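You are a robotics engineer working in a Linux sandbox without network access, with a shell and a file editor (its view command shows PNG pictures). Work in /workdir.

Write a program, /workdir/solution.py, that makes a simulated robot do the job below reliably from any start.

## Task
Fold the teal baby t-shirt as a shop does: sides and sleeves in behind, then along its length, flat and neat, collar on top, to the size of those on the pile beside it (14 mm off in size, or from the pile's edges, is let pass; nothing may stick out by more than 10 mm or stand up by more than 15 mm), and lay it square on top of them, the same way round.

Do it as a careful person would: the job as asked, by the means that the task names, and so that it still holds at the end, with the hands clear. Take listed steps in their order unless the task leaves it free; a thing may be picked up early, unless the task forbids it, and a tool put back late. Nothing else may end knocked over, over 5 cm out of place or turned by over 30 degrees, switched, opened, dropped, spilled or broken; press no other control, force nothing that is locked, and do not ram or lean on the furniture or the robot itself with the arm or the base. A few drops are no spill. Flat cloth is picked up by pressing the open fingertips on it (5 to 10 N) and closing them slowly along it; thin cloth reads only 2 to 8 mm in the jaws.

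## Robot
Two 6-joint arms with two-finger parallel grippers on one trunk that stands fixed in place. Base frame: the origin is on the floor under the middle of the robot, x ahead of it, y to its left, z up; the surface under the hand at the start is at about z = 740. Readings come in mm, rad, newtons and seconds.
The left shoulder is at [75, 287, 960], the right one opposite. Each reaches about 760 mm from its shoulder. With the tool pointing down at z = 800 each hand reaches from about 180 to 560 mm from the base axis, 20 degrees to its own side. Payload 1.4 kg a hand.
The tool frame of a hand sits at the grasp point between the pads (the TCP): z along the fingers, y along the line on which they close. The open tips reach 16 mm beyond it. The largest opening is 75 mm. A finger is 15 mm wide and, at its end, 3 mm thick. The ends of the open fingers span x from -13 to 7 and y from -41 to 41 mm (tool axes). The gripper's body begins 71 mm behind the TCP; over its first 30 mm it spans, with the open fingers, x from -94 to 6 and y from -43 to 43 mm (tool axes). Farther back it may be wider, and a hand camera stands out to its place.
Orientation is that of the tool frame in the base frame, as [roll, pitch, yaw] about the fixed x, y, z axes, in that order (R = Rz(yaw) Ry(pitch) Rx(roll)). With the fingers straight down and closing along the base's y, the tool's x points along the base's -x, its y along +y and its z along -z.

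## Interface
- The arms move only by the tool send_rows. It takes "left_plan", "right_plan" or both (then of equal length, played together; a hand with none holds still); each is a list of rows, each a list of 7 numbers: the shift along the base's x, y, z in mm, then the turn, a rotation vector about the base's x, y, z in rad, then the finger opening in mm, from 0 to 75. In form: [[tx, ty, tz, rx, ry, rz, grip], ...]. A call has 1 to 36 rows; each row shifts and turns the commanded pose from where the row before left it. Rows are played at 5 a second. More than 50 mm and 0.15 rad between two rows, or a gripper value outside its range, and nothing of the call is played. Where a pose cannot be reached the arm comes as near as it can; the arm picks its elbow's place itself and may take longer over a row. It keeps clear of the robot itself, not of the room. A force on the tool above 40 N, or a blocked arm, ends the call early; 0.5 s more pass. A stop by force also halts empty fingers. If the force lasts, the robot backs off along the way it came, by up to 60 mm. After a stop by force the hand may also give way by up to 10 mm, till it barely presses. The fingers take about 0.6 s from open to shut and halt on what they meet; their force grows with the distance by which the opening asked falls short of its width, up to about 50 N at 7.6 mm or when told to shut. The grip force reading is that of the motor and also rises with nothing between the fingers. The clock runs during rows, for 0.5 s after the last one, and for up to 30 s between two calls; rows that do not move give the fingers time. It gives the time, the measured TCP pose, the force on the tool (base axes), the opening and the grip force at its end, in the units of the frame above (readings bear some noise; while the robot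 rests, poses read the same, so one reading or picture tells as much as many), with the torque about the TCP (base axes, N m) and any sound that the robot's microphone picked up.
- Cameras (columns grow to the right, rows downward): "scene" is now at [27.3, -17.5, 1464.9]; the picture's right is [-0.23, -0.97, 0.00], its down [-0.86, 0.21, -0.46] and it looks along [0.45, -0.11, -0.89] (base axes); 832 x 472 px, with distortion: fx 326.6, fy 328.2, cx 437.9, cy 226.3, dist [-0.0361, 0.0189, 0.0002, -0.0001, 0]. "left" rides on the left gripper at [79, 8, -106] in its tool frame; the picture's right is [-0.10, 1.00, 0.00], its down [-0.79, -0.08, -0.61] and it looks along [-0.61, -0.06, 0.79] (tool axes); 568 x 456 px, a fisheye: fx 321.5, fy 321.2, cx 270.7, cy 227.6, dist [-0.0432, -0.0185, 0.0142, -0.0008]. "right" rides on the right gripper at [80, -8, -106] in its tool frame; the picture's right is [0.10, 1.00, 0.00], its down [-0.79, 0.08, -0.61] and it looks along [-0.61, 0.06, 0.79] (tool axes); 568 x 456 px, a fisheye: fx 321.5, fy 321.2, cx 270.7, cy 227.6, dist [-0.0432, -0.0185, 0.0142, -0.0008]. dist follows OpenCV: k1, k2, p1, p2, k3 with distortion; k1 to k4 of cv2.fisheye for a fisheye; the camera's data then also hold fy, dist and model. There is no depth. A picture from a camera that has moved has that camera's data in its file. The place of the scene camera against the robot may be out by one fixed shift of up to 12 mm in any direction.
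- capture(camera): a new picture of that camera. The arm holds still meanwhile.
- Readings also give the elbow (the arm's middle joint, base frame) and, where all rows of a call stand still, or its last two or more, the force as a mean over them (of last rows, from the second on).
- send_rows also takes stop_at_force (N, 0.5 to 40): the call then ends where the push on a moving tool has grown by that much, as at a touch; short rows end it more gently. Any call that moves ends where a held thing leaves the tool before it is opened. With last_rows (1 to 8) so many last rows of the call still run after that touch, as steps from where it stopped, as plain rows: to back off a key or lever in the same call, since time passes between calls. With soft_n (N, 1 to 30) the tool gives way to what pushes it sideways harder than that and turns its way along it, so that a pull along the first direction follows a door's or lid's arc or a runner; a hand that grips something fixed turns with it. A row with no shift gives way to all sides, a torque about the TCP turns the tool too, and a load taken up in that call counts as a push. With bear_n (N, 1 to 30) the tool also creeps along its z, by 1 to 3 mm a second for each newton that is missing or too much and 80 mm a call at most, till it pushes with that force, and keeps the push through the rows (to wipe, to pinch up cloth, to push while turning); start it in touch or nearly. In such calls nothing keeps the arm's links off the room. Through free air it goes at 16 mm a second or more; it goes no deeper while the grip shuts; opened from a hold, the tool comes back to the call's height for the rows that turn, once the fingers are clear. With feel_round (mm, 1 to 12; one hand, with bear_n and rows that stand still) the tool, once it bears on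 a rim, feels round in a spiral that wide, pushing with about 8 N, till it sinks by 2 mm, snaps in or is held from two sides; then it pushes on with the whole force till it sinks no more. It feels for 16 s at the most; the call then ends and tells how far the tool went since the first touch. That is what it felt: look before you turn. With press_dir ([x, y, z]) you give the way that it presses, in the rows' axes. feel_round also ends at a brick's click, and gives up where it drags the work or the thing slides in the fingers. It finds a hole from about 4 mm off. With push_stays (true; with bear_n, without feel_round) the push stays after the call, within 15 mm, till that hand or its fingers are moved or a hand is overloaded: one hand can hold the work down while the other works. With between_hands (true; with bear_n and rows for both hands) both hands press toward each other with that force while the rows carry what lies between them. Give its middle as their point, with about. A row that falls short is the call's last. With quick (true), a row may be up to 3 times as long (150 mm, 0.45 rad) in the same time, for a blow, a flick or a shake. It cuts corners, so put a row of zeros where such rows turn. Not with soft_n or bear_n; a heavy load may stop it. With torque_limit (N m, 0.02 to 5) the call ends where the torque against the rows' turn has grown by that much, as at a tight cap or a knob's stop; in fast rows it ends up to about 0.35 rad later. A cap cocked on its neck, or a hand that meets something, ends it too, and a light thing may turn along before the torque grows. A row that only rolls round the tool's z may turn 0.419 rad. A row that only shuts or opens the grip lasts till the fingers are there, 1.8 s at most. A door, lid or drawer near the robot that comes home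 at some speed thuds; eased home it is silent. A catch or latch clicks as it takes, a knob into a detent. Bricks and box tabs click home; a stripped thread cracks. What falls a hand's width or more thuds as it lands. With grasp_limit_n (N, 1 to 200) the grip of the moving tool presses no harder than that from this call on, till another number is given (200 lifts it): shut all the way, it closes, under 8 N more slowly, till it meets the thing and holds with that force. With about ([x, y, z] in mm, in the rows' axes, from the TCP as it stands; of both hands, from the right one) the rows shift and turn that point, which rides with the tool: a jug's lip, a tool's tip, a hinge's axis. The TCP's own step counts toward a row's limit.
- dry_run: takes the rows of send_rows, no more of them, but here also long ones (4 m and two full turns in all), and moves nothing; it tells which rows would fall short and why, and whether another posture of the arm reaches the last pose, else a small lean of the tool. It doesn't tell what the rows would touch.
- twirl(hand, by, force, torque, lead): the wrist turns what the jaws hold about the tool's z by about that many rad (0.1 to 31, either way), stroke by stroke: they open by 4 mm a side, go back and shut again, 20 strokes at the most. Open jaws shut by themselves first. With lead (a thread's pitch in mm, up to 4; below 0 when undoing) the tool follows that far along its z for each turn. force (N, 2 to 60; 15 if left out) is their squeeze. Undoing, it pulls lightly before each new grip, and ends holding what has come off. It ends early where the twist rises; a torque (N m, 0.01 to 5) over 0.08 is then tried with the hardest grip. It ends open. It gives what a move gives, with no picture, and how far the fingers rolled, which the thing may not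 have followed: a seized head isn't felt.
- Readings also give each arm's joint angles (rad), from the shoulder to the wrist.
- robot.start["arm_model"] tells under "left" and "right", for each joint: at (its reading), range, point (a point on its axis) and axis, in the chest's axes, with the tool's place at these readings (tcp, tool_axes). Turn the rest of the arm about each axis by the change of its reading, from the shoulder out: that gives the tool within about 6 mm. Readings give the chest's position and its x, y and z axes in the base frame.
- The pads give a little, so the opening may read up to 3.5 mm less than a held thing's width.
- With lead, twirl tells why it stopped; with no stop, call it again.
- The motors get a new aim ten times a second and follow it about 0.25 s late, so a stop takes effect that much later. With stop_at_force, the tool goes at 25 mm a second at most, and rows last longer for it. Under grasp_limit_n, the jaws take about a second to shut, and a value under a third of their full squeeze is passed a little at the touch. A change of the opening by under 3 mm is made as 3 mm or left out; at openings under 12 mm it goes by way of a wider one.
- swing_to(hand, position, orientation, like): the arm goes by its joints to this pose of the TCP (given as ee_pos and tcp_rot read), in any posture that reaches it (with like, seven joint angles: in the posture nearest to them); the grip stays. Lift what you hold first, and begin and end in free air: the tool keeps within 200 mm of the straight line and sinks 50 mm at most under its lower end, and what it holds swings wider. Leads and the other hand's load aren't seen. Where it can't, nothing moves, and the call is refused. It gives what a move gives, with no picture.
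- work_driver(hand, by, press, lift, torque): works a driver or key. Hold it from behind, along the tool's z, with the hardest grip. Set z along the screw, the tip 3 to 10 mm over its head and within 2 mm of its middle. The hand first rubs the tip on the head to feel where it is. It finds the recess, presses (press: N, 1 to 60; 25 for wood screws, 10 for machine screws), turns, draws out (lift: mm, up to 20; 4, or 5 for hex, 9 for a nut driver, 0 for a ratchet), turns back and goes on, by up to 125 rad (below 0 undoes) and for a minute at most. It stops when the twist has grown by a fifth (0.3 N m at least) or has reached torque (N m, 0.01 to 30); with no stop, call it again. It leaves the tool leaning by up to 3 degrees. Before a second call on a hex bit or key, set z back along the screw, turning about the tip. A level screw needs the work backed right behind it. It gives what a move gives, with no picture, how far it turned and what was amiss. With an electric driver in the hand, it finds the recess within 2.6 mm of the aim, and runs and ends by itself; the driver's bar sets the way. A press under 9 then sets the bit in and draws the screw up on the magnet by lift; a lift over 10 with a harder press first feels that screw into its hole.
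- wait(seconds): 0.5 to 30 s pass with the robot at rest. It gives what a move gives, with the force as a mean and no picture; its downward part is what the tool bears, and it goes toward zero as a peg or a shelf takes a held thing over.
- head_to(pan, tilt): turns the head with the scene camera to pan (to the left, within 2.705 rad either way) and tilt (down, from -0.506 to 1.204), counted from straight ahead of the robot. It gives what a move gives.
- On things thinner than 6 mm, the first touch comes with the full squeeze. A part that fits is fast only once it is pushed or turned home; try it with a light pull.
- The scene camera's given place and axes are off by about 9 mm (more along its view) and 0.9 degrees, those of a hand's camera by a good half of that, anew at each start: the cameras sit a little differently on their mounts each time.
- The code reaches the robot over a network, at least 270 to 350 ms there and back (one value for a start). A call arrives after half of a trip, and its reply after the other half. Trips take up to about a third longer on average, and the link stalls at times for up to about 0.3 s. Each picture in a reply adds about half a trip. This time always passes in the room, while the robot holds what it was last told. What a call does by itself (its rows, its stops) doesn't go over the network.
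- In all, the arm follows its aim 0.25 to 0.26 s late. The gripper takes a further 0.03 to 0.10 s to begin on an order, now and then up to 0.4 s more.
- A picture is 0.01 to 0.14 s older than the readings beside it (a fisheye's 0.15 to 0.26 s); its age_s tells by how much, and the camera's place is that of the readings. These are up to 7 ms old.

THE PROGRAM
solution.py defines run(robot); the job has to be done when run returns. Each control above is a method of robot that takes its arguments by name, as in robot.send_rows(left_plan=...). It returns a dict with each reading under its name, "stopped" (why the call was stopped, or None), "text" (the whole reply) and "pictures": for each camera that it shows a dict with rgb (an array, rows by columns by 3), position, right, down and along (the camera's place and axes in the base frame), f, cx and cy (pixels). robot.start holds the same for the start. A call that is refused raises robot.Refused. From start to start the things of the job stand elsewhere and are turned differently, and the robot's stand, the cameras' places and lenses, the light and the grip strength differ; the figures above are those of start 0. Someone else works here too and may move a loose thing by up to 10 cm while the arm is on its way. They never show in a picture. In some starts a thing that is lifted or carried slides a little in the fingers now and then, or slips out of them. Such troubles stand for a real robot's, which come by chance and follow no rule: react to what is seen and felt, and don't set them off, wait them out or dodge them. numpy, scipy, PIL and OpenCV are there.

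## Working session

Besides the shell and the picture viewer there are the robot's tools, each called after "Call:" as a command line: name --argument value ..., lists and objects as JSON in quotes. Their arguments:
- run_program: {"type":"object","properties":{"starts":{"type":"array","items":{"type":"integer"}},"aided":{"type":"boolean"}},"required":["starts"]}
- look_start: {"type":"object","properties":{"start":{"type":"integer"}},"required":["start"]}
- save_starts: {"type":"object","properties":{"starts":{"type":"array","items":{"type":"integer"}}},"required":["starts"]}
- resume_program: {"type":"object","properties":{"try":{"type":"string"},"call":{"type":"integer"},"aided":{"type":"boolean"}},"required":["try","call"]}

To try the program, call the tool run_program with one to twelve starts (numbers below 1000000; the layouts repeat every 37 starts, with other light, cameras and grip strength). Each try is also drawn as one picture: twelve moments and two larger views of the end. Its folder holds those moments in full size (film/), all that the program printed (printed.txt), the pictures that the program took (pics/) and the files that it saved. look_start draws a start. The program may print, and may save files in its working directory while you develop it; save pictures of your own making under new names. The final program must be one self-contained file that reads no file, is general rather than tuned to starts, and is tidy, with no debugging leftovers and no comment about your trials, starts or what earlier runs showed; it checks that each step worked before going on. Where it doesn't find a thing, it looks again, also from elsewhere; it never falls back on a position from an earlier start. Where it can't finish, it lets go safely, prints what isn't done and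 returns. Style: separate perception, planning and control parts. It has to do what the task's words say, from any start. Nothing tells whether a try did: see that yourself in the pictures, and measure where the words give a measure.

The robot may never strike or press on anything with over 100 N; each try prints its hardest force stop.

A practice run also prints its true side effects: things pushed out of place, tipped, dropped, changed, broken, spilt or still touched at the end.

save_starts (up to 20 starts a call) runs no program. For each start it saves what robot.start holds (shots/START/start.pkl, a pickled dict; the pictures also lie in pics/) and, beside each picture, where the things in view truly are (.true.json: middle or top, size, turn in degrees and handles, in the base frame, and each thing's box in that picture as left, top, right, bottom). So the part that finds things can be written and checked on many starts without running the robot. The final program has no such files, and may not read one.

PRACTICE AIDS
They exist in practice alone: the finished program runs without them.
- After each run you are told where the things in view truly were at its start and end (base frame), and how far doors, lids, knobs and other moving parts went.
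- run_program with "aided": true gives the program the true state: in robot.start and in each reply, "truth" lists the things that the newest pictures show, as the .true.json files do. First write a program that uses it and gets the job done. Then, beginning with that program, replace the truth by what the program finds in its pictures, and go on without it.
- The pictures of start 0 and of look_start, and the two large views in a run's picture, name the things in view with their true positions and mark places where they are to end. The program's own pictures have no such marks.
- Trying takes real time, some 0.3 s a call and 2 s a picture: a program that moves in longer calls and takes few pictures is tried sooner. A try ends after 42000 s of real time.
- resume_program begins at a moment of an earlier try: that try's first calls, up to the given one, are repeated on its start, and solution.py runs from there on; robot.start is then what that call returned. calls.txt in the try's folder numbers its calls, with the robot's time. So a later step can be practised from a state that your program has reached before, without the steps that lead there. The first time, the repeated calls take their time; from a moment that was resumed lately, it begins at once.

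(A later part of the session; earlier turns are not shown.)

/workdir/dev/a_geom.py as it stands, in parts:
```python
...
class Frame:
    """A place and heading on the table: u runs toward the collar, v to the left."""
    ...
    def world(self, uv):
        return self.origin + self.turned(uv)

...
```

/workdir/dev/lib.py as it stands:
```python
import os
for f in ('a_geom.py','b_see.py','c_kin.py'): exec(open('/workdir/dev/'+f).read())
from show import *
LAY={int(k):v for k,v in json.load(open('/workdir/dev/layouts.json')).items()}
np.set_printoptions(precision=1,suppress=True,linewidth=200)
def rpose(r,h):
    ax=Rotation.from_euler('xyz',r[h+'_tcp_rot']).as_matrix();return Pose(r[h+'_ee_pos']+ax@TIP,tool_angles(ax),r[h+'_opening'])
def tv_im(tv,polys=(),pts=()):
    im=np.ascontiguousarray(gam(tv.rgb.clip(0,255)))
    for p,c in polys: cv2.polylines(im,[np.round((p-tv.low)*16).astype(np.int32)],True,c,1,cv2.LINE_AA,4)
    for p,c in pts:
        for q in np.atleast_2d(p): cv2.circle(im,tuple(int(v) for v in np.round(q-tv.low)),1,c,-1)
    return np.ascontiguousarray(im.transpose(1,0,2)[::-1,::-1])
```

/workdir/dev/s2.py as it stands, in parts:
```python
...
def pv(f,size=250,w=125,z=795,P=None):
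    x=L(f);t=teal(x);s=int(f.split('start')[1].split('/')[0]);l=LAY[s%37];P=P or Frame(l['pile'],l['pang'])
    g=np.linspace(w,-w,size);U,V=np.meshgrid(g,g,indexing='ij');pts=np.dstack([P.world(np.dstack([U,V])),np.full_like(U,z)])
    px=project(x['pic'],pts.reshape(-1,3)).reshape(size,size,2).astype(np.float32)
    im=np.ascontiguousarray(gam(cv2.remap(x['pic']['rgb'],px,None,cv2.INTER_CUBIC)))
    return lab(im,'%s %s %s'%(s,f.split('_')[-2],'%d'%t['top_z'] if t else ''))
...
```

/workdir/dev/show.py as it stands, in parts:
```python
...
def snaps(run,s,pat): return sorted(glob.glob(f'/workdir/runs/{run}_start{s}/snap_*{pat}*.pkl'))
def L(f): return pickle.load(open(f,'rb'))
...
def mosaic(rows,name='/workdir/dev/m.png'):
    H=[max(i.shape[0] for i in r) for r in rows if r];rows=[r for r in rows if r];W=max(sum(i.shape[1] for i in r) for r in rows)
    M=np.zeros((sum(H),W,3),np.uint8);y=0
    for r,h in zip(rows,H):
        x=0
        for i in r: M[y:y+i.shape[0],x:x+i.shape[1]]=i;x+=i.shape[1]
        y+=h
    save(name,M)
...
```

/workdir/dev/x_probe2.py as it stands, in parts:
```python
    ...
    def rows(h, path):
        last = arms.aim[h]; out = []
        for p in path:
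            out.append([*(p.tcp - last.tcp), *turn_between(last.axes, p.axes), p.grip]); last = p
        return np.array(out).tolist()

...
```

Call:
run_program --starts '[0,9,24,27,16,8,2,5,11,14,30,35]' --aided true

```text
start 0: the program ran to its end; ended at 262 s after 123 calls; force stops 0; side effects: none; picture: runs/032_start0/film.png
truly, at the start (base frame, mm): teal baby t-shirt middle [453.0, -36.0, 742.0], its own corners (two of the hem, then the upper outer ends) [[268.0, -168.0, 742.0], [273.0, 101.0, 745.0], [544.0, 171.0, 743.0], [537.0, -247.0, 743.0]], the middle of its top edge [613.0, -39.0, 742.0], 100% lying open; larder left door middle [398.0, -525.0, 998.0], turned to 0.0 degrees (shut 0.0, open 98.0); folded yellow baby t-shirt middle [490.0, 307.0, 770.0], turned -97.0 degrees; folded white baby t-shirt middle [487.0, 304.0, 750.0], turned -100.0 degrees
truly, at the end (base frame, mm): teal baby t-shirt middle [484.0, 314.0, 790.0], its own corners (two of the hem, then the upper outer ends) [[575.0, 341.0, 789.0], [561.0, 235.0, 791.0], [518.0, 316.0, 790.0], [489.0, 278.0, 788.0]], the middle of its top edge [564.0, 286.0, 789.0], 31% lying open; folded yellow baby t-shirt middle [490.0, 307.0, 770.0], turned -97.0 degrees; folded white baby t-shirt middle [487.0, 304.0, 750.0], turned -100.0 degrees; larder left door middle [398.0, -525.0, 998.0], turned to 0.0 degrees (shut 0.0, open 98.0)
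truly, parts that move: larder left door turns from 0 (shut) to 98 (open) degrees: 0 at the start, 0 to 0 on the way, 0 at the end
Not done: patting the shirt flat and square (it lies on the pile, but is 23 mm off the pile's size or edges).

start 9: the program ran to its end; ended at 395 s after 170 calls; force stops 0; side effects: none; picture: runs/032_start9/film.png
truly, at the start (base frame, mm): teal baby t-shirt middle [362.0, 3.0, 742.0], its own corners (two of the hem, then the upper outer ends) [[191.0, -146.0, 742.0], [169.0, 122.0, 745.0], [432.0, 219.0, 743.0], [466.0, -198.0, 743.0]], the middle of its top edge [522.0, 17.0, 742.0], 100% lying open; folded yellow baby t-shirt middle [413.0, 352.0, 770.0], turned -62.0 degrees; folded white baby t-shirt middle [407.0, 356.0, 750.0], turned -64.0 degrees; larder left door middle [298.0, -475.0, 998.0], turned to -0.0 degrees (shut 0.0, open 98.0)
truly, at the end (base frame, mm): teal baby t-shirt middle [400.0, 350.0, 792.0], its own corners (two of the hem, then the upper outer ends) [[454.0, 413.0, 785.0], [497.0, 336.0, 791.0], [407.0, 380.0, 790.0], [425.0, 333.0, 785.0]], the middle of its top edge [481.0, 370.0, 786.0], 29% lying open; folded yellow baby t-shirt middle [411.0, 353.0, 770.0], turned -62.0 degrees; larder left door middle [298.0, -475.0, 998.0], turned to -0.0 degrees (shut 0.0, open 98.0); folded white baby t-shirt middle [407.0, 357.0, 750.0], turned -64.0 degrees
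truly, parts that move: larder left door turns from 0 (shut) to 98 (open) degrees: -0 at the start, -0 to -0 on the way, -0 at the end
Not done: patting the shirt flat and square (it lies on the pile, but is 17 mm off the pile's size or edges).

start 24: the program ran to its end; ended at 284 s after 129 calls; force stops 0; side effects: none; picture: runs/032_start24/film.png
truly, at the start (base frame, mm): teal baby t-shirt middle [488.0, 102.0, 742.0], its own corners (two of the hem, then the upper outer ends) [[295.0, -18.0, 742.0], [317.0, 250.0, 745.0], [592.0, 303.0, 743.0], [559.0, -114.0, 743.0]], the middle of its top edge [648.0, 89.0, 742.0], 100% lying open; larder left door middle [448.0, -375.0, 998.0], turned to 0.0 degrees (shut 0.0, open 98.0); folded yellow baby t-shirt middle [457.0, 469.0, 770.0], turned -84.0 degrees; folded white baby t-shirt middle [455.0, 475.0, 750.0], turned -86.0 degrees
truly, at the end (base frame, mm): teal baby t-shirt middle [447.0, 471.0, 792.0], its own corners (two of the hem, then the upper outer ends) [[515.0, 519.0, 782.0], [539.0, 413.0, 788.0], [465.0, 485.0, 790.0], [463.0, 431.0, 792.0]], the middle of its top edge [525.0, 459.0, 787.0], 28% lying open; folded yellow baby t-shirt middle [457.0, 470.0, 770.0], turned -84.0 degrees; larder left door middle [448.0, -375.0, 998.0], turned to 0.0 degrees (shut 0.0, open 98.0); folded white baby t-shirt middle [455.0, 475.0, 750.0], turned -86.0 degrees
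truly, parts that move: larder left door turns from 0 (shut) to 98 (open) degrees: 0 at the start, 0 to 0 on the way, 0 at the end
Not done: patting the shirt flat and square (it lies on the pile, but is 18 mm off the pile's size or edges).

start 27: the program ran to its end; ended at 256 s after 109 calls; force stops 0; side effects: none; picture: runs/032_start27/film.png
truly, at the start (base frame, mm): teal baby t-shirt middle [362.0, -53.0, 742.0], its own corners (two of the hem, then the upper outer ends) [[193.0, -204.0, 742.0], [168.0, 64.0, 745.0], [430.0, 163.0, 743.0], [468.0, -253.0, 743.0]], the middle of its top edge [522.0, -38.0, 742.0], 100% lying open; folded yellow baby t-shirt middle [291.0, 287.0, 770.0], turned -86.0 degrees; folded white baby t-shirt middle [290.0, 291.0, 750.0], turned -89.0 degrees; larder left door middle [298.0, -525.0, 998.0], turned to 0.0 degrees (shut 0.0, open 98.0)
truly, at the end (base frame, mm): teal baby t-shirt middle [295.0, 98.0, 751.0], its own corners (two of the hem, then the upper outer ends) [[385.0, 58.0, 747.0], [380.0, 147.0, 748.0], [306.0, 70.0, 751.0], [303.0, 129.0, 753.0]], the middle of its top edge [382.0, 103.0, 742.0], 29% lying open; folded yellow baby t-shirt middle [291.0, 287.0, 770.0], turned -86.0 degrees; folded white baby t-shirt middle [290.0, 291.0, 750.0], turned -89.0 degrees; larder left door middle [298.0, -525.0, 998.0], turned to 0.0 degrees (shut 0.0, open 98.0)
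truly, parts that move: larder left door turns from 0 (shut) to 98 (open) degrees: 0 at the start, 0 to 0 on the way, 0 at the end
Not done: laying the shirt face up on the pile, patting the shirt flat and square (a hand was stopped on its way).

start 16: the program ran to its end; ended at 271 s after 124 calls; force stops 0; side effects: none; picture: runs/032_start16/film.png
truly, at the start (base frame, mm): teal baby t-shirt middle [465.0, 84.0, 742.0], its own corners (two of the hem, then the upper outer ends) [[291.0, -61.0, 742.0], [275.0, 208.0, 745.0], [540.0, 298.0, 743.0], [565.0, -120.0, 743.0]], the middle of its top edge [625.0, 94.0, 742.0], 100% lying open; larder left door middle [398.0, -375.0, 998.0], turned to 0.0 degrees (shut 0.0, open 98.0); folded yellow baby t-shirt middle [492.0, 455.0, 770.0], turned -109.0 degrees; folded white baby t-shirt middle [489.0, 453.0, 750.0], turned -112.0 degrees
truly, at the end (base frame, mm): teal baby t-shirt middle [493.0, 455.0, 792.0], its own corners (two of the hem, then the upper outer ends) [[562.0, 472.0, 782.0], [557.0, 384.0, 788.0], [524.0, 476.0, 793.0], [502.0, 413.0, 789.0]], the middle of its top edge [566.0, 415.0, 786.0], 29% lying open; larder left door middle [398.0, -375.0, 998.0], turned to 0.0 degrees (shut 0.0, open 98.0); folded yellow baby t-shirt middle [492.0, 457.0, 770.0], turned -110.0 degrees; folded white baby t-shirt middle [489.0, 454.0, 750.0], turned -112.0 degrees
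truly, parts that move: larder left door turns from 0 (shut) to 98 (open) degrees: 0 at the start, 0 to 0 on the way, 0 at the end
Not done: patting the shirt flat and square (it lies on the pile, but is 15 mm off the pile's size or edges).

start 8: the program ran to its end; ended at 276 s after 131 calls; force stops 0; side effects: none; picture: runs/032_start8/film.png
truly, at the start (base frame, mm): teal baby t-shirt middle [411.0, 52.0, 742.0], its own corners (two of the hem, then the upper outer ends) [[229.0, -84.0, 742.0], [228.0, 185.0, 745.0], [497.0, 261.0, 743.0], [499.0, -157.0, 743.0]], the middle of its top edge [571.0, 53.0, 742.0], 100% lying open; folded yellow baby t-shirt middle [362.0, 410.0, 770.0], turned -87.0 degrees; folded white baby t-shirt middle [359.0, 414.0, 750.0], turned -90.0 degrees; larder left door middle [348.0, -425.0, 998.0], turned to 0.0 degrees (shut 0.0, open 98.0)
truly, at the end (base frame, mm): teal baby t-shirt middle [351.0, 415.0, 791.0], its own corners (two of the hem, then the upper outer ends) [[428.0, 443.0, 791.0], [425.0, 357.0, 794.0], [379.0, 436.0, 790.0], [367.0, 385.0, 786.0]], the middle of its top edge [436.0, 405.0, 783.0], 30% lying open; folded yellow baby t-shirt middle [362.0, 410.0, 770.0], turned -87.0 degrees; folded white baby t-shirt middle [359.0, 414.0, 750.0], turned -90.0 degrees
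truly, parts that move: larder left door turns from 0 (shut) to 98 (open) degrees: 0 at the start, 0 to 0 on the way, 0 at the end
The shirt is folded and lies on the pile.

start 2: the program ran to its end; ended at 303 s after 134 calls; force stops 0; side effects: none; picture: runs/032_start2/film.png
truly, at the start (base frame, mm): teal baby t-shirt middle [362.0, -51.0, 742.0], its own corners (two of the hem, then the upper outer ends) [[184.0, -192.0, 742.0], [175.0, 77.0, 745.0], [442.0, 161.0, 743.0], [456.0, -257.0, 743.0]], the middle of its top edge [522.0, -45.0, 742.0], 100% lying open; folded yellow baby t-shirt middle [388.0, 292.0, 770.0], turned -68.0 degrees; folded white baby t-shirt middle [383.0, 299.0, 750.0], turned -71.0 degrees; larder left door middle [298.0, -525.0, 998.0], turned to 0.0 degrees (shut 0.0, open 98.0)
truly, at the end (base frame, mm): teal baby t-shirt middle [376.0, 297.0, 791.0], its own corners (two of the hem, then the upper outer ends) [[444.0, 352.0, 787.0], [473.0, 268.0, 789.0], [400.0, 308.0, 789.0], [411.0, 269.0, 789.0]], the middle of its top edge [464.0, 308.0, 786.0], 30% lying open; folded yellow baby t-shirt middle [388.0, 292.0, 770.0], turned -68.0 degrees; folded white baby t-shirt middle [383.0, 299.0, 750.0], turned -71.0 degrees; larder left door middle [298.0, -525.0, 998.0], turned to 0.0 degrees (shut 0.0, open 98.0)
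truly, parts that move: larder left door turns from 0 (shut) to 98 (open) degrees: 0 at the start, 0 to 0 on the way, 0 at the end
Not done: patting the shirt flat and square (it lies on the pile, but is 22 mm off the pile's size or edges).

start 5: the program ran to its end; ended at 303 s after 140 calls; force stops 0; side effects: none; picture: runs/032_start5/film.png
truly, at the start (base frame, mm): teal baby t-shirt middle [533.0, 102.0, 742.0], its own corners (two of the hem, then the upper outer ends) [[343.0, -22.0, 742.0], [359.0, 246.0, 745.0], [632.0, 305.0, 743.0], [608.0, -112.0, 743.0]], the middle of its top edge [693.0, 92.0, 742.0], 100% lying open; larder left door middle [448.0, -375.0, 998.0], turned to 0.0 degrees (shut 0.0, open 98.0); folded yellow baby t-shirt middle [511.0, 472.0, 770.0], turned -78.0 degrees; folded white baby t-shirt middle [508.0, 480.0, 750.0], turned -80.0 degrees
truly, at the end (base frame, mm): teal baby t-shirt middle [513.0, 478.0, 791.0], its own corners (two of the hem, then the upper outer ends) [[589.0, 499.0, 787.0], [597.0, 412.0, 799.0], [529.0, 492.0, 790.0], [532.0, 434.0, 791.0]], the middle of its top edge [594.0, 469.0, 786.0], 28% lying open; larder left door middle [448.0, -375.0, 998.0], turned to 0.0 degrees (shut 0.0, open 98.0); folded yellow baby t-shirt middle [514.0, 464.0, 770.0], turned -78.0 degrees; folded white baby t-shirt middle [508.0, 478.0, 750.0], turned -80.0 degrees
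truly, parts that move: larder left door turns from 0 (shut) to 98 (open) degrees: 0 at the start, 0 to 0 on the way, 0 at the end
Not done: patting the shirt flat and square (it lies on the pile, but is 28 mm off the pile's size or edges).

start 11: the program ran to its end; ended at 305 s after 135 calls; force stops 1, the hardest at 61 N; side effects: none; picture: runs/032_start11/film.png
truly, at the start (base frame, mm): teal baby t-shirt middle [364.0, -22.0, 742.0], its own corners (two of the hem, then the upper outer ends) [[175.0, -148.0, 742.0], [188.0, 121.0, 745.0], [461.0, 182.0, 743.0], [441.0, -235.0, 743.0]], the middle of its top edge [524.0, -30.0, 742.0], 100% lying open; folded yellow baby t-shirt middle [304.0, 364.0, 770.0], turned -104.0 degrees; folded white baby t-shirt middle [301.0, 360.0, 750.0], turned -107.0 degrees; larder left door middle [298.0, -475.0, 998.0], turned to 0.0 degrees (shut 0.0, open 98.0)
truly, at the end (base frame, mm): teal baby t-shirt middle [301.0, 365.0, 791.0], its own corners (two of the hem, then the upper outer ends) [[395.0, 398.0, 791.0], [389.0, 311.0, 793.0], [324.0, 399.0, 794.0], [297.0, 310.0, 792.0]], the middle of its top edge [381.0, 351.0, 787.0], 29% lying open; folded yellow baby t-shirt middle [306.0, 367.0, 770.0], turned -104.0 degrees; folded white baby t-shirt middle [303.0, 362.0, 750.0], turned -107.0 degrees; larder left door middle [298.0, -475.0, 998.0], turned to 0.0 degrees (shut 0.0, open 98.0)
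truly, parts that move: larder left door turns from 0 (shut) to 98 (open) degrees: 0 at the start, 0 to 0 on the way, 0 at the end
The shirt is folded and lies on the pile.

start 14: the program ran to its end; ended at 282 s after 132 calls; force stops 0; side effects: none; picture: runs/032_start14/film.png
truly, at the start (base frame, mm): teal baby t-shirt middle [460.0, -58.0, 742.0], its own corners (two of the hem, then the upper outer ends) [[295.0, -214.0, 742.0], [263.0, 54.0, 745.0], [521.0, 160.0, 743.0], [572.0, -255.0, 743.0]], the middle of its top edge [619.0, -38.0, 742.0], 100% lying open; folded yellow baby t-shirt middle [468.0, 322.0, 770.0], turned -79.0 degrees; folded white baby t-shirt middle [465.0, 330.0, 750.0], turned -81.0 degrees; larder left door middle [398.0, -525.0, 998.0], turned to 0.0 degrees (shut 0.0, open 98.0)
truly, at the end (base frame, mm): teal baby t-shirt middle [439.0, -67.0, 749.0], its own corners (two of the hem, then the upper outer ends) [[303.0, -118.0, 755.0], [283.0, -62.0, 754.0], [519.0, -104.0, 752.0], [519.0, -33.0, 764.0]], the middle of its top edge [592.0, -73.0, 742.0], 48% lying open; folded yellow baby t-shirt middle [468.0, 322.0, 770.0], turned -79.0 degrees; folded white baby t-shirt middle [465.0, 330.0, 750.0], turned -81.0 degrees; larder left door middle [398.0, -525.0, 998.0], turned to 0.0 degrees (shut 0.0, open 98.0)
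truly, parts that move: larder left door turns from 0 (shut) to 98 (open) degrees: 0 at the start, 0 to 0 on the way, 0 at the end
Not done: folding the shirt along its length, laying the shirt face up on the pile, patting the shirt flat and square (the fingers get no hold of the cloth).

start 30: the program ran to its end; ended at 356 s after 166 calls; force stops 1, the hardest at 40 N; side effects: none; picture: runs/032_start30/film.png
truly, at the start (base frame, mm): teal baby t-shirt middle [522.0, 39.0, 742.0], its own corners (two of the hem, then the upper outer ends) [[330.0, -82.0, 742.0], [350.0, 186.0, 745.0], [624.0, 241.0, 743.0], [594.0, -176.0, 743.0]], the middle of its top edge [682.0, 27.0, 742.0], 100% lying open; folded yellow baby t-shirt middle [549.0, 410.0, 770.0], turned -95.0 degrees; larder left door middle [448.0, -425.0, 998.0], turned to 0.0 degrees (shut 0.0, open 98.0); folded white baby t-shirt middle [546.0, 409.0, 750.0], turned -98.0 degrees
truly, at the end (base frame, mm): teal baby t-shirt middle [527.0, 241.0, 751.0], its own corners (two of the hem, then the upper outer ends) [[623.0, 205.0, 742.0], [618.0, 271.0, 746.0], [531.0, 205.0, 749.0], [550.0, 277.0, 750.0]], the middle of its top edge [607.0, 227.0, 742.0], 28% lying open; larder left door middle [448.0, -425.0, 998.0], turned to 0.0 degrees (shut 0.0, open 98.0); folded yellow baby t-shirt middle [549.0, 410.0, 770.0], turned -95.0 degrees; folded white baby t-shirt middle [546.0, 409.0, 750.0], turned -98.0 degrees
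truly, parts that move: larder left door turns from 0 (shut) to 98 (open) degrees: 0 at the start, 0 to 0 on the way, 0 at the end
Not done: laying the shirt face up on the pile, patting the shirt flat and square (the fingers get no hold of the cloth).

start 35: the program ran to its end; ended at 293 s after 129 calls; force stops 0; side effects: none; picture: runs/032_start35/film.png
truly, at the start (base frame, mm): teal baby t-shirt middle [361.0, -45.0, 742.0], its own corners (two of the hem, then the upper outer ends) [[175.0, -175.0, 742.0], [182.0, 94.0, 745.0], [454.0, 161.0, 743.0], [442.0, -257.0, 743.0]], the middle of its top edge [521.0, -50.0, 742.0], 100% lying open; folded yellow baby t-shirt middle [311.0, 286.0, 770.0], turned -114.0 degrees; folded white baby t-shirt middle [308.0, 286.0, 750.0], turned -116.0 degrees; larder left door middle [298.0, -525.0, 998.0], turned to 0.0 degrees (shut 0.0, open 98.0)
truly, at the end (base frame, mm): teal baby t-shirt middle [306.0, 289.0, 790.0], its own corners (two of the hem, then the upper outer ends) [[410.0, 310.0, 795.0], [373.0, 183.0, 775.0], [330.0, 301.0, 790.0], [312.0, 253.0, 786.0]], the middle of its top edge [371.0, 252.0, 786.0], 33% lying open; folded yellow baby t-shirt middle [317.0, 293.0, 770.0], turned -112.0 degrees; folded white baby t-shirt middle [308.0, 287.0, 750.0], turned -116.0 degrees; larder left door middle [298.0, -525.0, 998.0], turned to 0.0 degrees (shut 0.0, open 98.0)
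truly, parts that move: larder left door turns from 0 (shut) to 98 (open) degrees: 0 at the start, 0 to 0 on the way, 0 at the end
Not done: patting the shirt flat and square (it lies on the pile, but is 23 mm off the pile's size or edges).
```

```bash
cd /workdir/dev; cat s2.py; cat lg.sh; for n in 0 9 24 27 16 8 2 5 11 14 30 35; do echo == $n; awk '/^PILE/{p=1} p' ../runs/032_start$n/log.txt | grep -E "ASTRAY|ROLL|SHORT|LAID|GIVE|AGAIN|Trace|Error|PUSH|NUDGE|FINAL|PINCH|PACKET|STOP|REACH" | cut -c1-170 | tr '\n' ';' | sed -E 's/  */ /g'; echo; done
```

```text
"""s2.py RUN SIZE starts: hanging, held, laid, patted; in the pile's frame"""
from lib import *
import sys
def yellow(x): return [t for t in x['truth'] if 'yellow' in t['name']][0]
def pv(f,size=250,w=125,z=795,P=None):
    x=L(f);t=teal(x);s=int(f.split('start')[1].split('/')[0]);l=LAY[s%37];P=P or Frame(l['pile'],l['pang'])
    g=np.linspace(w,-w,size);U,V=np.meshgrid(g,g,indexing='ij');pts=np.dstack([P.world(np.dstack([U,V])),np.full_like(U,z)])
    px=project(x['pic'],pts.reshape(-1,3)).reshape(size,size,2).astype(np.float32)
    im=np.ascontiguousarray(gam(cv2.remap(x['pic']['rgb'],px,None,cv2.INTER_CUBIC)))
    return lab(im,'%s %s %s'%(s,f.split('_')[-2],'%d'%t['top_z'] if t else ''))
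if __name__=='__main__':
    run=sys.argv[1];size=int(sys.argv[2]);rows=[]
    for s in map(int,sys.argv[3:]):
        H=snaps(run,s,'hanging');hold=snaps(run,s,'flipheld');laid=snaps(run,s,'laid');P=snaps(run,s,'packet')
        x=L(P[-1]);c=teal(x)['centre']
        rows.append([pv(P[-1],size,z=755,P=Frame(c,0))]+[near(f,r=70 if 'scene' in f else 200,size=size) for f in H[:2]]+[pv(f,size) for f in hold[:1]+laid[:2]])
    mosaic(rows)
#!/bin/bash
# lg.sh RUN START [pattern]
grep -E "${3:-HELD|FOLDED|PINCH|PACKET|PILE|SHOVED|ROLL|LAID|RESULT|FINAL|AGAIN|GIVE UP|STOP|REACH|Error}" /workdir/runs/$1_start$2/log.txt | sed -E 's/^ +//; s/\. /  /g; s/ +/ /g' | cut -c1-${W:-150}
== 0
PACKET [448.1 -36. ] -2.7 [165.9 157.9];ASTRAY [ -0. -159.2] 4.6;ASTRAY [ 4. -6.6] -1.1;ROLL 23 [-1. 15. 33.] [ -4. 15. -30.] [ 7. 10. -48.];PINCH left 0 7.7 yaw -8 lean 15 tilt 33 open 51.0 z 3.7;SHORT 9.1;LAID [1.3 2.6] -5.3 [167.5 185. ];LAID [-1.6 1.2] -5.4 [169.8 185.9];FINAL [-88.9 -95.4] [87.1 95.1] off 22.9;NUDGE [ 20.2 -14.8];LAID [-0.8 -0.1] -4.0 [167.5 186.9];GIVE UP it lies on the pile, but is 23 mm off the pile's size or edges;
== 9
PACKET [452. 5.5] 8.6 [169. 162.3];ASTRAY [-131.9 -136.9] -19.8;ASTRAY [ 7.4 -3.6] 2.4;ASTRAY [ 5.3 -4.4] 0.0;ROLL 22 [-6. 34. 32.] [ 0. 30. -30.] [ 0. 30. -58.]; REACH ['left hand out of reach, approached as far as the arm can: row 12 (row 12: joint 4 at its end (1 is at the shoulder); short by 4.0 mm and 0.0 rad)'];AGAIN a hand was stopped on its way; REACH ['left hand out of reach, approached as far as the arm can: row 2 (row 2: joint 4 at its end (1 is at the shoulder); short by 8.0 mm and 0.0 rad)'];PACKET [509.5 187.3] 28.5 [172.3 162.7];ASTRAY [ 5.8 -4. ] 0.3;ASTRAY [ 6.7 -5. ] 0.3;ASTRAY [ 6.4 -4.5] 0.6;ROLL 22 [-3. 37. 33.] [ -0. 35. -30.] [ 0. 35.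 -58.]; REACH ['left hand out of reach, approached as far as the arm can: row 12 (row 12: joint 4 at its end (1 is at the shoulder); short by 4.0 mm and 0.0 rad)'];AGAIN a hand was stopped on its way; REACH ['left hand out of reach, approached as far as the arm can: row 2 (row 2: joint 4 at its end (1 is at the shoulder); short by 13.0 mm and 0.0 rad)'];PACKET [510.4 187.1] 28.6 [172.1 163.1];ASTRAY [ 4.7 -4.8] -0.2;ASTRAY [ 6.5 -3.9] -0.2;ASTRAY [ 6.2 -3.1] 0.5;ROLL 22 [-3. 38. 33.] [ 0. 36. -30.] [ 0. 36. -58.];PINCH left 0 7.6 yaw 26 lean 38 tilt 33 open 51.0 z 4.8;SHORT 2.0;LAID [-4.5 6.1] -7.4 [170.7 170.2];LAID [-5.9 6.5] -7.7 [172.3 169.5];FINAL [-98.5 -85.9] [75.1 98.7] off 17.2;PUSH [1. 0.] -5.9 98.5 [29. 10. 0.];LAID [-5.7 5.4] -6.3 [169.2 170.3];PUSH [-0. -1.] 5.4 88.0 [-61. 10. 0.];LAID [-5.8 5.9] -7.9 [172.1 166.6];NUDGE [ 17.5 -17.9];LAID [-2. 3.6] -8.2 [171.8 171.9];GIVE UP it lies on the pile, but is 17 mm off the pile's size or edges;
== 24
PACKET [459.1 99. ] -4.5 [175. 155.3];ASTRAY [ -36.3 -182.3] -10.3;ASTRAY [-4.6 -1.1] 2.1;ROLL 22 [ 2. 23. 33.] [ -3. 23. -31.] [ 4. 23. -52.];PINCH left 0 6.7 yaw 8 lean 23 tilt 33 open 51.0 z 4.5;SHORT 0.3;LAID [-11.2 8.3] -5.8 [172.1 179.4];LAID [-14.9 4.5] -4.3 [172.2 176. ];FINAL [-104.6 -87.3] [70.6 89.1] off 18.4;PUSH [1. 0.] -14.9 104.6 [ 6. 10. 0.];LAID [-15.9 2.1] -0.8 [169.7 176. ];NUDGE [24.8 -3.3];LAID [-5.4 0.5] -1.1 [164.8 179.4];GIVE UP it lies on the pile, but is 18 mm off the pile's size or edges;
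== 27
PACKET [451.9 -55.5] 5.8 [176.1 167.5];ASTRAY [ 138. -163.2] 2.2;ASTRAY [ 9.1 -5.6] 1.2;ASTRAY [ 0. -1.7] 1.1;ROLL 22 [ 1. 5. 33.] [ -0. 5. -30.] [ -1. 5. -59.]; REACH ['left hand out of reach, approached as far as the arm can: row 12 (row 12: joint 4 at its end (1 is at the shoulder); short by 16.0 mm and 0.035 rad)'];AGAIN a hand was stopped on its way; REACH ['left hand out of reach, approached as far as the arm can: row 1 (row 1: joint 4 at its end (1 is at the shoulder); short by 16.0 mm and 0.0 rad)'];PACKET [301.1 96.8] 4.8 [174.4 166.2];ASTRAY [-2.6 -1.8] 1.2;ROLL 22 [ 1. 5. 33.] [ -0. 5. -30.] [ -1. 5. -59.]; REACH ['left hand out of reach, approached as far as the arm can: row 12 (row 12: joint 4 at its end (1 is at the shoulder); short by 11.0 mm and 0.017 rad)'];AGAIN a hand was stopped on its way; REACH ['left hand out of reach, approached as far as the arm can: row 1 (row 1: joint 4 at its end (1 is at the shoulder); short by 16.0 mm and 0.0 rad)'];PACKET [301.1 97.3] 4.6 [174.7 167.3];ASTRAY [-1.6 -1.3] 1.4;ROLL 22 [ 1. 5. 33.] [ -0. 5. -30.] [ -0. 5. -58.]; REACH ['left hand out of reach, approached as far as the arm can: row 12 (row 12: joint 4 at its end (1 is at the shoulder); short by 14.0 mm and 0.017 rad)'];AGAIN a hand was stopped on its way;GIVE UP a hand was stopped on its way; REACH ['left hand out of reach, approached as far as the arm can: row 1 (row 1: joint 4 at its end (1 is at the shoulder); short by 16.0 mm and 0.0 rad)'];
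== 16
PACKET [451.8 78.5] 2.8 [166.4 158.8];ASTRAY [ 90.3 -180.5] 22.6;ASTRAY [-2. -6.] -0.9;ROLL 22 [-1. 37. 33.] [ 0. 42. -29.] [ 5. 47. -45.];PINCH left 0 6.4 yaw -21 lean 37 tilt 33 open 51.0 z 7.0;SHORT -0.3;LAID [-3.1 7. ] -0.7 [165.9 183.5];LAID [-7.6 2.2] 2.1 [167.5 178.1];FINAL [-89.9 -84.8] [78.3 93.3] off 15.1;PUSH [1. 0.] -7.6 89.9 [-20. 10. 0.];LAID [-6. 1.2] 2.3 [164. 179.9];NUDGE [24.5 -4.7];LAID [ 4.1 -2.7] 3.9 [166. 180.6];GIVE UP it lies on the pile, but is 15 mm off the pile's size or edges;
== 8
PACKET [448. 46.9] 4.5 [173.5 157.8];ASTRAY [ 69.6 -180.1] 1.8;ASTRAY [-0.9 -3.9] 1.6;ROLL 22 [ 2. 19. 33.] [ 0. 19. -30.] [ 0. 20. -56.];PINCH left 0 6.5 yaw 4 lean 19 tilt 33 open 51.0 z 5.3;SHORT 5.8;LAID [-6. 5.1] -4.2 [175.6 179.1];LAID [-9.4 3. ] -2.8 [173.6 174.6];FINAL [-99. -87.4] [76.2 93.5] off 12.8;PUSH [1. 0.] -9.4 97.5 [ 3. 10. 0.];LAID [-7.4 2.9] -2.7 [171.6 174.7];NUDGE [23.3 -9.2];LAID [-6.3 3.2] -3.5 [172.6 176.3];
== 2
PACKET [451.3 -48.9] 1.8 [171.8 156.4];ASTRAY [ -71.6 -149.4] -20.6;ASTRAY [ 1.4 -8.1] -0.7;ROLL 20 [-2. 24. 20.] [ 0. 23. -35.] [ 0. 23. -58.];PINCH left 0 6.7 yaw 20 lean 24 tilt 20 open 41.0 z 5.4;SHORT 11.4;LAID [3. 7.6] -15.6 [173.4 183.3];LAID [-3.7 6.1] -10.9 [176.1 185.3];FINAL [-101.1 -94.5] [80.3 99.2] off 22.3;PUSH [1. 0.] -3.7 101.1 [22. 10. 0.];LAID [-3.7 5.5] -10.1 [174.7 185.6];PUSH [-0. -1.] 5.5 91.7 [-68. 10. 0.];LAID [-3.8 3.5] -10.1 [175.7 181.8];NUDGE [ 18.2 -17.1];LAID [-0.3 3.1] -11.3 [176.4 184.4];GIVE UP it lies on the pile, but is 22 mm off the pile's size or edges;
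== 5
PACKET [446.8 103.1] -2.0 [173.4 157.5];ASTRAY [-139.7 -158.7] -14.6;ASTRAY [-3.7 -0.1] -0.1;ROLL 20 [-0. 28. 20.] [ 0. 28. -35.] [ 1. 28. -59.];PINCH left 0 4.9 yaw 12 lean 28 tilt 20 open 41.0 z 4.9;PINCH left 1 4.2 yaw 12 lean 28 tilt 20 open 45.0 z 5.1;PINCH left 2 4.2 yaw 12 lean 28 tilt 20 open 49.0 z 6.1;SHORT 25.7;LAID [ 1.4 15.1] -19.5 [176.3 169.2];LAID [-2.6 14. ] -17.6 [177.7 162.5];FINAL [-106.9 -83.1] [ 82.4 109.5] off 28.0;PUSH [-0. -1.] 14.0 92.4 [-77. 8. 0.];LAID [-5.8 -0.3] -12.6 [176.8 163.8];NUDGE [25. 1.4];LAID [ 7.6 -0.2] -12.6 [170.8 163.9];GIVE UP it lies on the pile, but is 28 mm off the pile's size or edges;
== 11
PACKET [452.9 -31.4] 2.2 [169.2 150.9];ASTRAY [ 239.4 -158.7] 16.0;ASTRAY [ 2.8 -6.9] 1.6;ROLL 20 [ 3. -10. 19.] [ -2. -2. -31.] [ -7. 7. -41.];PINCH left 0 6.3 yaw -11 lean -10 tilt 19 open 41.0 z 5.8;SHORT -7.0;LAID [8.7 3.6] 10.0 [173.5 156.6];LAID [7. 3.2] 9.2 [174.1 157.7];FINAL [-87.3 -81.2] [100. 90.] off 11.0;PUSH [-1. -0.] 7.0 97.3 [-14. 10. 0.];LAID [6.9 3.3] 9.3 [174. 157.4];PUSH [-0. -1.] 3.3 87.5 [-104. -46. 0.]; t288.5 w4662 n8 |l tip [333 464 814] err [ 9.2 18.6 29.1] r[ 4 0 -0] F [ 3 -1 4] op 71.6 STOP stopped in row 3 (left hand): the force on the tool passed its limit at 61 ;LAID [5.3 4.5] 12.1 [172.2 157.4];NUDGE [-19.1 -16.2];LAID [1.7 1.1] 8.7 [169.4 166.6];
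== 14

== 30
PACKET [464.6 52.5] -0.0 [178.1 162. ];ASTRAY [ -51.2 -177.5] 5.4;ASTRAY [-6.2 -4.5] 1.8;ASTRAY [-3.7 -1.2] -0.2;ROLL 20 [-0. 25. 20.] [ 2. 29. -29.] [ -4. 41. -46.];PINCH left 0 4.0 yaw -6 lean 25 tilt 20 open 41.0 z 4.3;PINCH left 1 0.0 yaw -6 lean 25 tilt 20 open 45.0 z 1.0;PINCH left 2 0.0 yaw -6 lean 25 tilt 20 open 49.0 z 1.3;AGAIN the fingers get no hold of the cloth;PACKET [529.1 240.4] -1.6 [175.9 170. ];ASTRAY [-4.4 16. ] 3.9;ASTRAY [-2.6 -1.2] -0.5;ROLL 20 [-1. 37. 20.] [ 1. 37. -34.] [ 3. 37. -54.];PINCH left 0 4.6 yaw -6 lean 37 tilt 20 open 40.0 z 6.0;PINCH left 1 1.5 yaw -6 lean 37 tilt 20 open 44.0 z 4.0;PINCH left 2 0.0 yaw -6 lean 37 tilt 20 open 48.0 z 1.8;AGAIN the fingers get no hold of the cloth;PACKET [532.9 242.5] 3.1 [172.7 171.5];ASTRAY [-2.4 19.4] 8.1;ASTRAY [-0.9 -1.3] -1.6;ROLL 20 [-2. 37. 20.] [ 0. 37. -34.] [ 2. 38. -55.];PINCH left 0 3.5 yaw -7 lean 37 tilt 20 open 41.0 z 6.1;PINCH left 1 0.0 yaw -7 lean 37 tilt 20 open 45.0 z 2.6; t348.2 w5504 n15 bear |l tip [520 161 743] err [ 1.8 -15.9 -0.5] r[-3 -1 -1] F [-4 -0 3] op 0.0 STOP stopped in row 13 (left hand): the force on the tool passed its limi;PINCH left 2 0.0 yaw -7 lean 37 tilt 20 open 49.0 z 1.5;AGAIN the fingers get no hold of the cloth;GIVE UP the fingers get no hold of the cloth;
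== 35
PACKET [457.6 -59. ] -0.6 [175.6 157.6];ASTRAY [273.9 -66.1] 23.5;ASTRAY [-1.8 -7.8] 1.1;ROLL 20 [ 1. -11. 19.] [ -2. -4. -32.] [ -8. 5. -45.];PINCH left 0 6.3 yaw -23 lean -11 tilt 19 open 41.0 z 5.1;SHORT 5.1;LAID [6.5 0.6] 6.3 [162. 185.9];LAID [4.1 0.9] 5.3 [167. 186.2];FINAL [-84.9 -89. ] [93.9 98.1] off 23.2;PUSH [-1. -0.] 4.1 90.3 [-24. 10. 0.];LAID [4.1 0.9] 5.3 [167. 186.3];NUDGE [-24.4 -5.4];LAID [-1.1 0.5] 5.7 [173.3 186.4];GIVE UP it lies on the pile, but is 23 mm off the pile's size or edges;
```

```bash
cd /workdir/dev; cat > s3.py <<'E'
"""s3.py RUN SIZE starts: packet beside the pile, held, laid, patted, later ones; in the pile's frame"""
from s2 import *
run=sys.argv[1];size=int(sys.argv[2]);rows=[]
for s in map(int,sys.argv[3:]):
    l=LAY[s%37];P=Frame(l['pile'],l['pang'])
    hold=[f for f in snaps(run,s,'flipheld') if 'scene' in f];laid=snaps(run,s,'laid');sl=snaps(run,s,'slid')
    row=[pv(sl[-1],size,z=755,P=Frame(P.world([0,-188]),P.angle))] if sl else []
    row+=[pv(f,size) for f in hold[:1]+laid[:2]+laid[2:][-1:]]
    rows.append(row)
mosaic(rows)
E
python3 s3.py 032 260 0 9 24 16 8
```

```text
(no output)
```

View /workdir/dev/m.png

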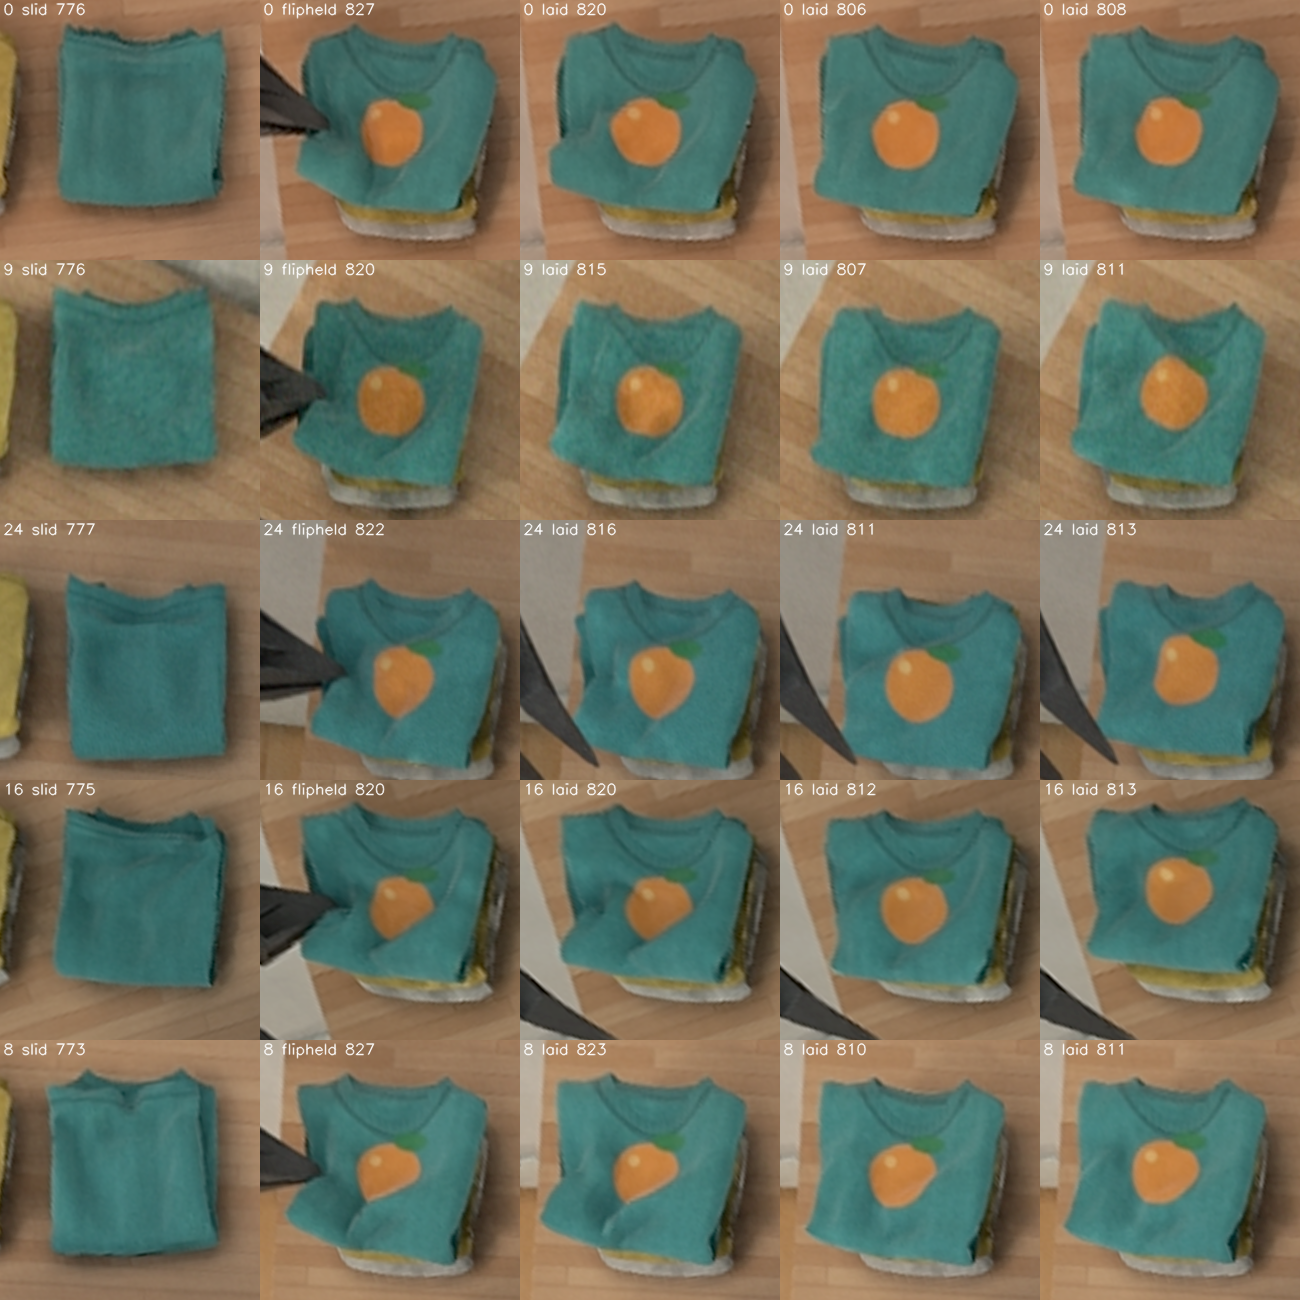

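```bash
cd /workdir/dev; python3 s3.py 032 260 2 5 11 35
```

```text
(no output)
```

View /workdir/dev/m.png

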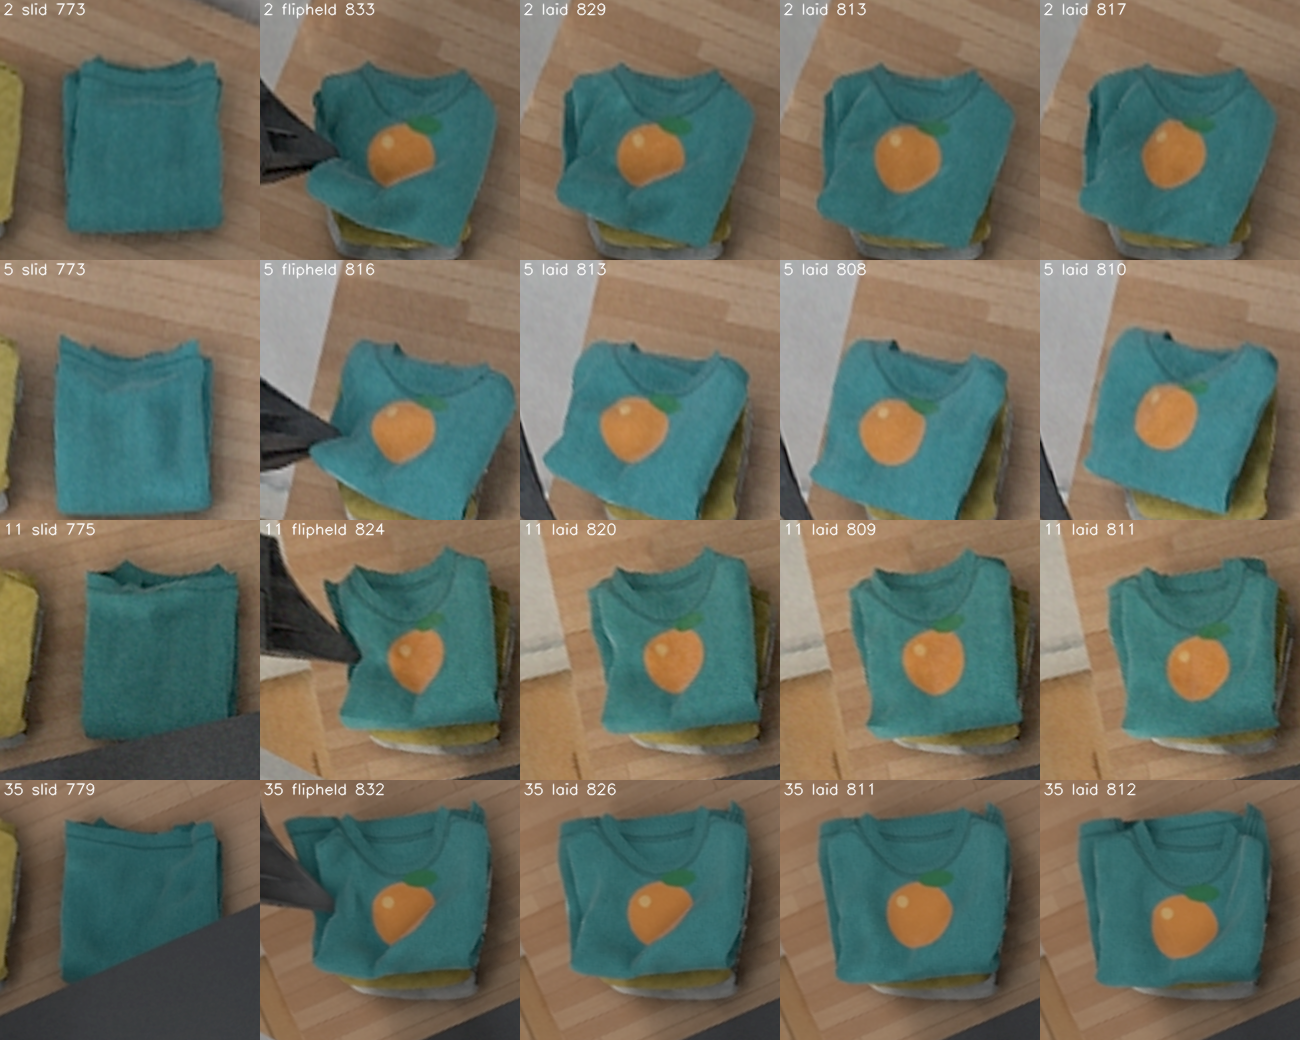

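```bash
cd /workdir/dev; cat lib.py | head -60; python3 - <<'E'
from s2 import *
f=snaps('032',5,'laid')[1];x=L(f)
for t in x['truth']: print(t)
E
sed -n '/^class Eyes/,$p' b_see.py
```

```text
import os
for f in ('a_geom.py','b_see.py','c_kin.py'): exec(open('/workdir/dev/'+f).read())
from show import *
LAY={int(k):v for k,v in json.load(open('/workdir/dev/layouts.json')).items()}
np.set_printoptions(precision=1,suppress=True,linewidth=200)
def rpose(r,h):
    ax=Rotation.from_euler('xyz',r[h+'_tcp_rot']).as_matrix();return Pose(r[h+'_ee_pos']+ax@TIP,tool_angles(ax),r[h+'_opening'])
def tv_im(tv,polys=(),pts=()):
    im=np.ascontiguousarray(gam(tv.rgb.clip(0,255)))
    for p,c in polys: cv2.polylines(im,[np.round((p-tv.low)*16).astype(np.int32)],True,c,1,cv2.LINE_AA,4)
    for p,c in pts:
        for q in np.atleast_2d(p): cv2.circle(im,tuple(int(v) for v in np.round(q-tv.low)),1,c,-1)
    return np.ascontiguousarray(im.transpose(1,0,2)[::-1,::-1])
{'name': 'teal baby t-shirt', 'centre': [496.0, 486.0, 791.0], 'corners': [[580.0, 400.0, 788.0], [577.0, 553.0, 788.0], [435.0, 569.0, 794.0], [416.0, 420.0, 783.0]], 'top_z': 808.0, 'own_corners': [[575.0, 507.0, 789.0], [581.0, 420.0, 800.0], [512.0, 498.0, 790.0], [514.0, 441.0, 793.0]], 'lies_open': 0.29, 'neck': [580.0, 478.0, 788.0]}
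{'name': 'larder left door', 'centre': [448.0, -375.0, 998.0], 'handles': [[405.0, -495.0, 1050.0]], 'moves': 'turns', 'axis': [0.0, 0.0, -1.0], 'pivot': [441.0, -224.0, 0.0], 'now': 0.0, 'shut_open': [0.0, 98.0]}
{'name': 'folded yellow baby t-shirt', 'centre': [510.0, 473.0, 770.0], 'size': [163.0, 178.0, 20.0], 'yaw': -79.0, 'tilt': 0, 'foot_top_z': [760.0, 780.0]}
{'name': 'folded white baby t-shirt', 'centre': [508.0, 480.0, 750.0], 'size': [163.0, 178.0, 20.0], 'yaw': -80.0, 'tilt': 0, 'foot_top_z': [738.0, 762.0]}
class Eyes:
    """Takes the pictures and finds the shirt and the pile in them."""

    def __init__(self, robot):
        self.robot, self.calibration, self.last_seen = robot, Calibration(), {}
        robot.head_to(pan=HEAD_POSES[0][0], tilt=HEAD_POSES[0][1])

    def sighting(self, camera, pose=None):
        return Sighting(camera, View(DBG.snap(self.robot, camera)["pictures"][camera]), pose)  # DEV
        return Sighting(camera, View(self.robot.capture(camera=camera)["pictures"][camera]), pose)

    def glance(self, is_colour, height):
        """The scene picture, and the patch of this colour in it if there is one."""
        view = self.calibration.view(self.sighting("scene"))
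        return view, TopView(view, *TABLE_AREA, height).patch(is_colour)

    def find(self, is_colour, height, name):
        """Like a glance, but the head turns elsewhere if the thing isn't there."""
        for pan, tilt in HEAD_POSES[1:] + HEAD_POSES[:1]:
            view, patch = self.glance(is_colour, height)
            if patch:
                self.last_seen[is_colour] = patch.outline, height
                return view, patch
            self.robot.head_to(pan=pan, tilt=tilt)
        raise Trouble(f"the {name} is not to be seen")

    def has_moved(self, is_colour):
        """Whether what the arms leave in sight of a thing's rim is off from where it was last seen."""
        outline, height = self.last_seen[is_colour]
        patch = self.glance(is_colour, height)[1]
        if not patch or len(patch.points) < 100:
            return False
        DBG.p('unmoved', round(100 * (abs(distance_map(outline)(patch.points)) < 7).mean()), len(patch.points))  # DEV
        return (abs(distance_map(outline)(patch.points)) < 7).mean() < 0.6

    def shirt(self, height):
        return self.find(is_teal, height, "teal shirt")[1]

    def flat_shirt(self):
        """The frame of the shirt as it lies open, and the table's edges."""
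        view, patch = self.find(is_teal, 2, "teal shirt")
        fit = match(SHIRT, patch.rim(), Frame(patch.centre - centroid(SHIRT), 0), 30, 0.6, 0.2)
        if fit.share < 0.7:
            raise Trouble("the shirt does not lie flat and open")
        return fit.frame, table_edges(TopView(view, *TABLE_AREA, 0), patch.centre)

    def packet(self, support, angle, shape=None):
        """The folded shirt's frame and outline. It is thick, most of all at its fold: where its rim faces the camera,
        that is seen near its foot, elsewhere near its top. shape: its known outline, in case some of it is hidden."""
        view, patch = self.find(is_teal, support + 8, "teal shirt")
        rough = patch.box(angle)

        def corrected(points, normals):
            rays = (points - view.place[:2]) / (view.place[2] - TABLE_Z - support)
            rise = np.interp(rough.local(points)[:, :1], (-80, 80), (18, 4))
            return points - rays * rise * (dot(normals, rays) > 0)

        patch.outline = corrected(patch.outline, outward(patch.outline))
        frame = patch.box(angle)
        if shape is not None and len(patch.points) < 0.9 * len(patch.outline):
            return match(shape, (corrected(*patch.rim()), patch.normals), Frame(frame.origin, angle), 40, 0.2).frame, shape
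        return frame, frame.local(patch.outline)

    def pile_outline(self):
        return self.find(is_yellow, PILE_TOP - 8, "pile")[1].outline

    def pile(self):
        outline = self.pile_outline()
        return match(FOLDED, (outline, outward(outline)), Frame(centroid(outline), 0), 10, 0.8).frame


def place_shape(shape, patch, angle):
    """Fits a shape to a patch that is seen whole, wherever it lies."""
    return match(shape, patch.rim(), Frame(patch.centre - Frame((0, 0), angle).world(centroid(shape)), angle), 25, 0.3)
```

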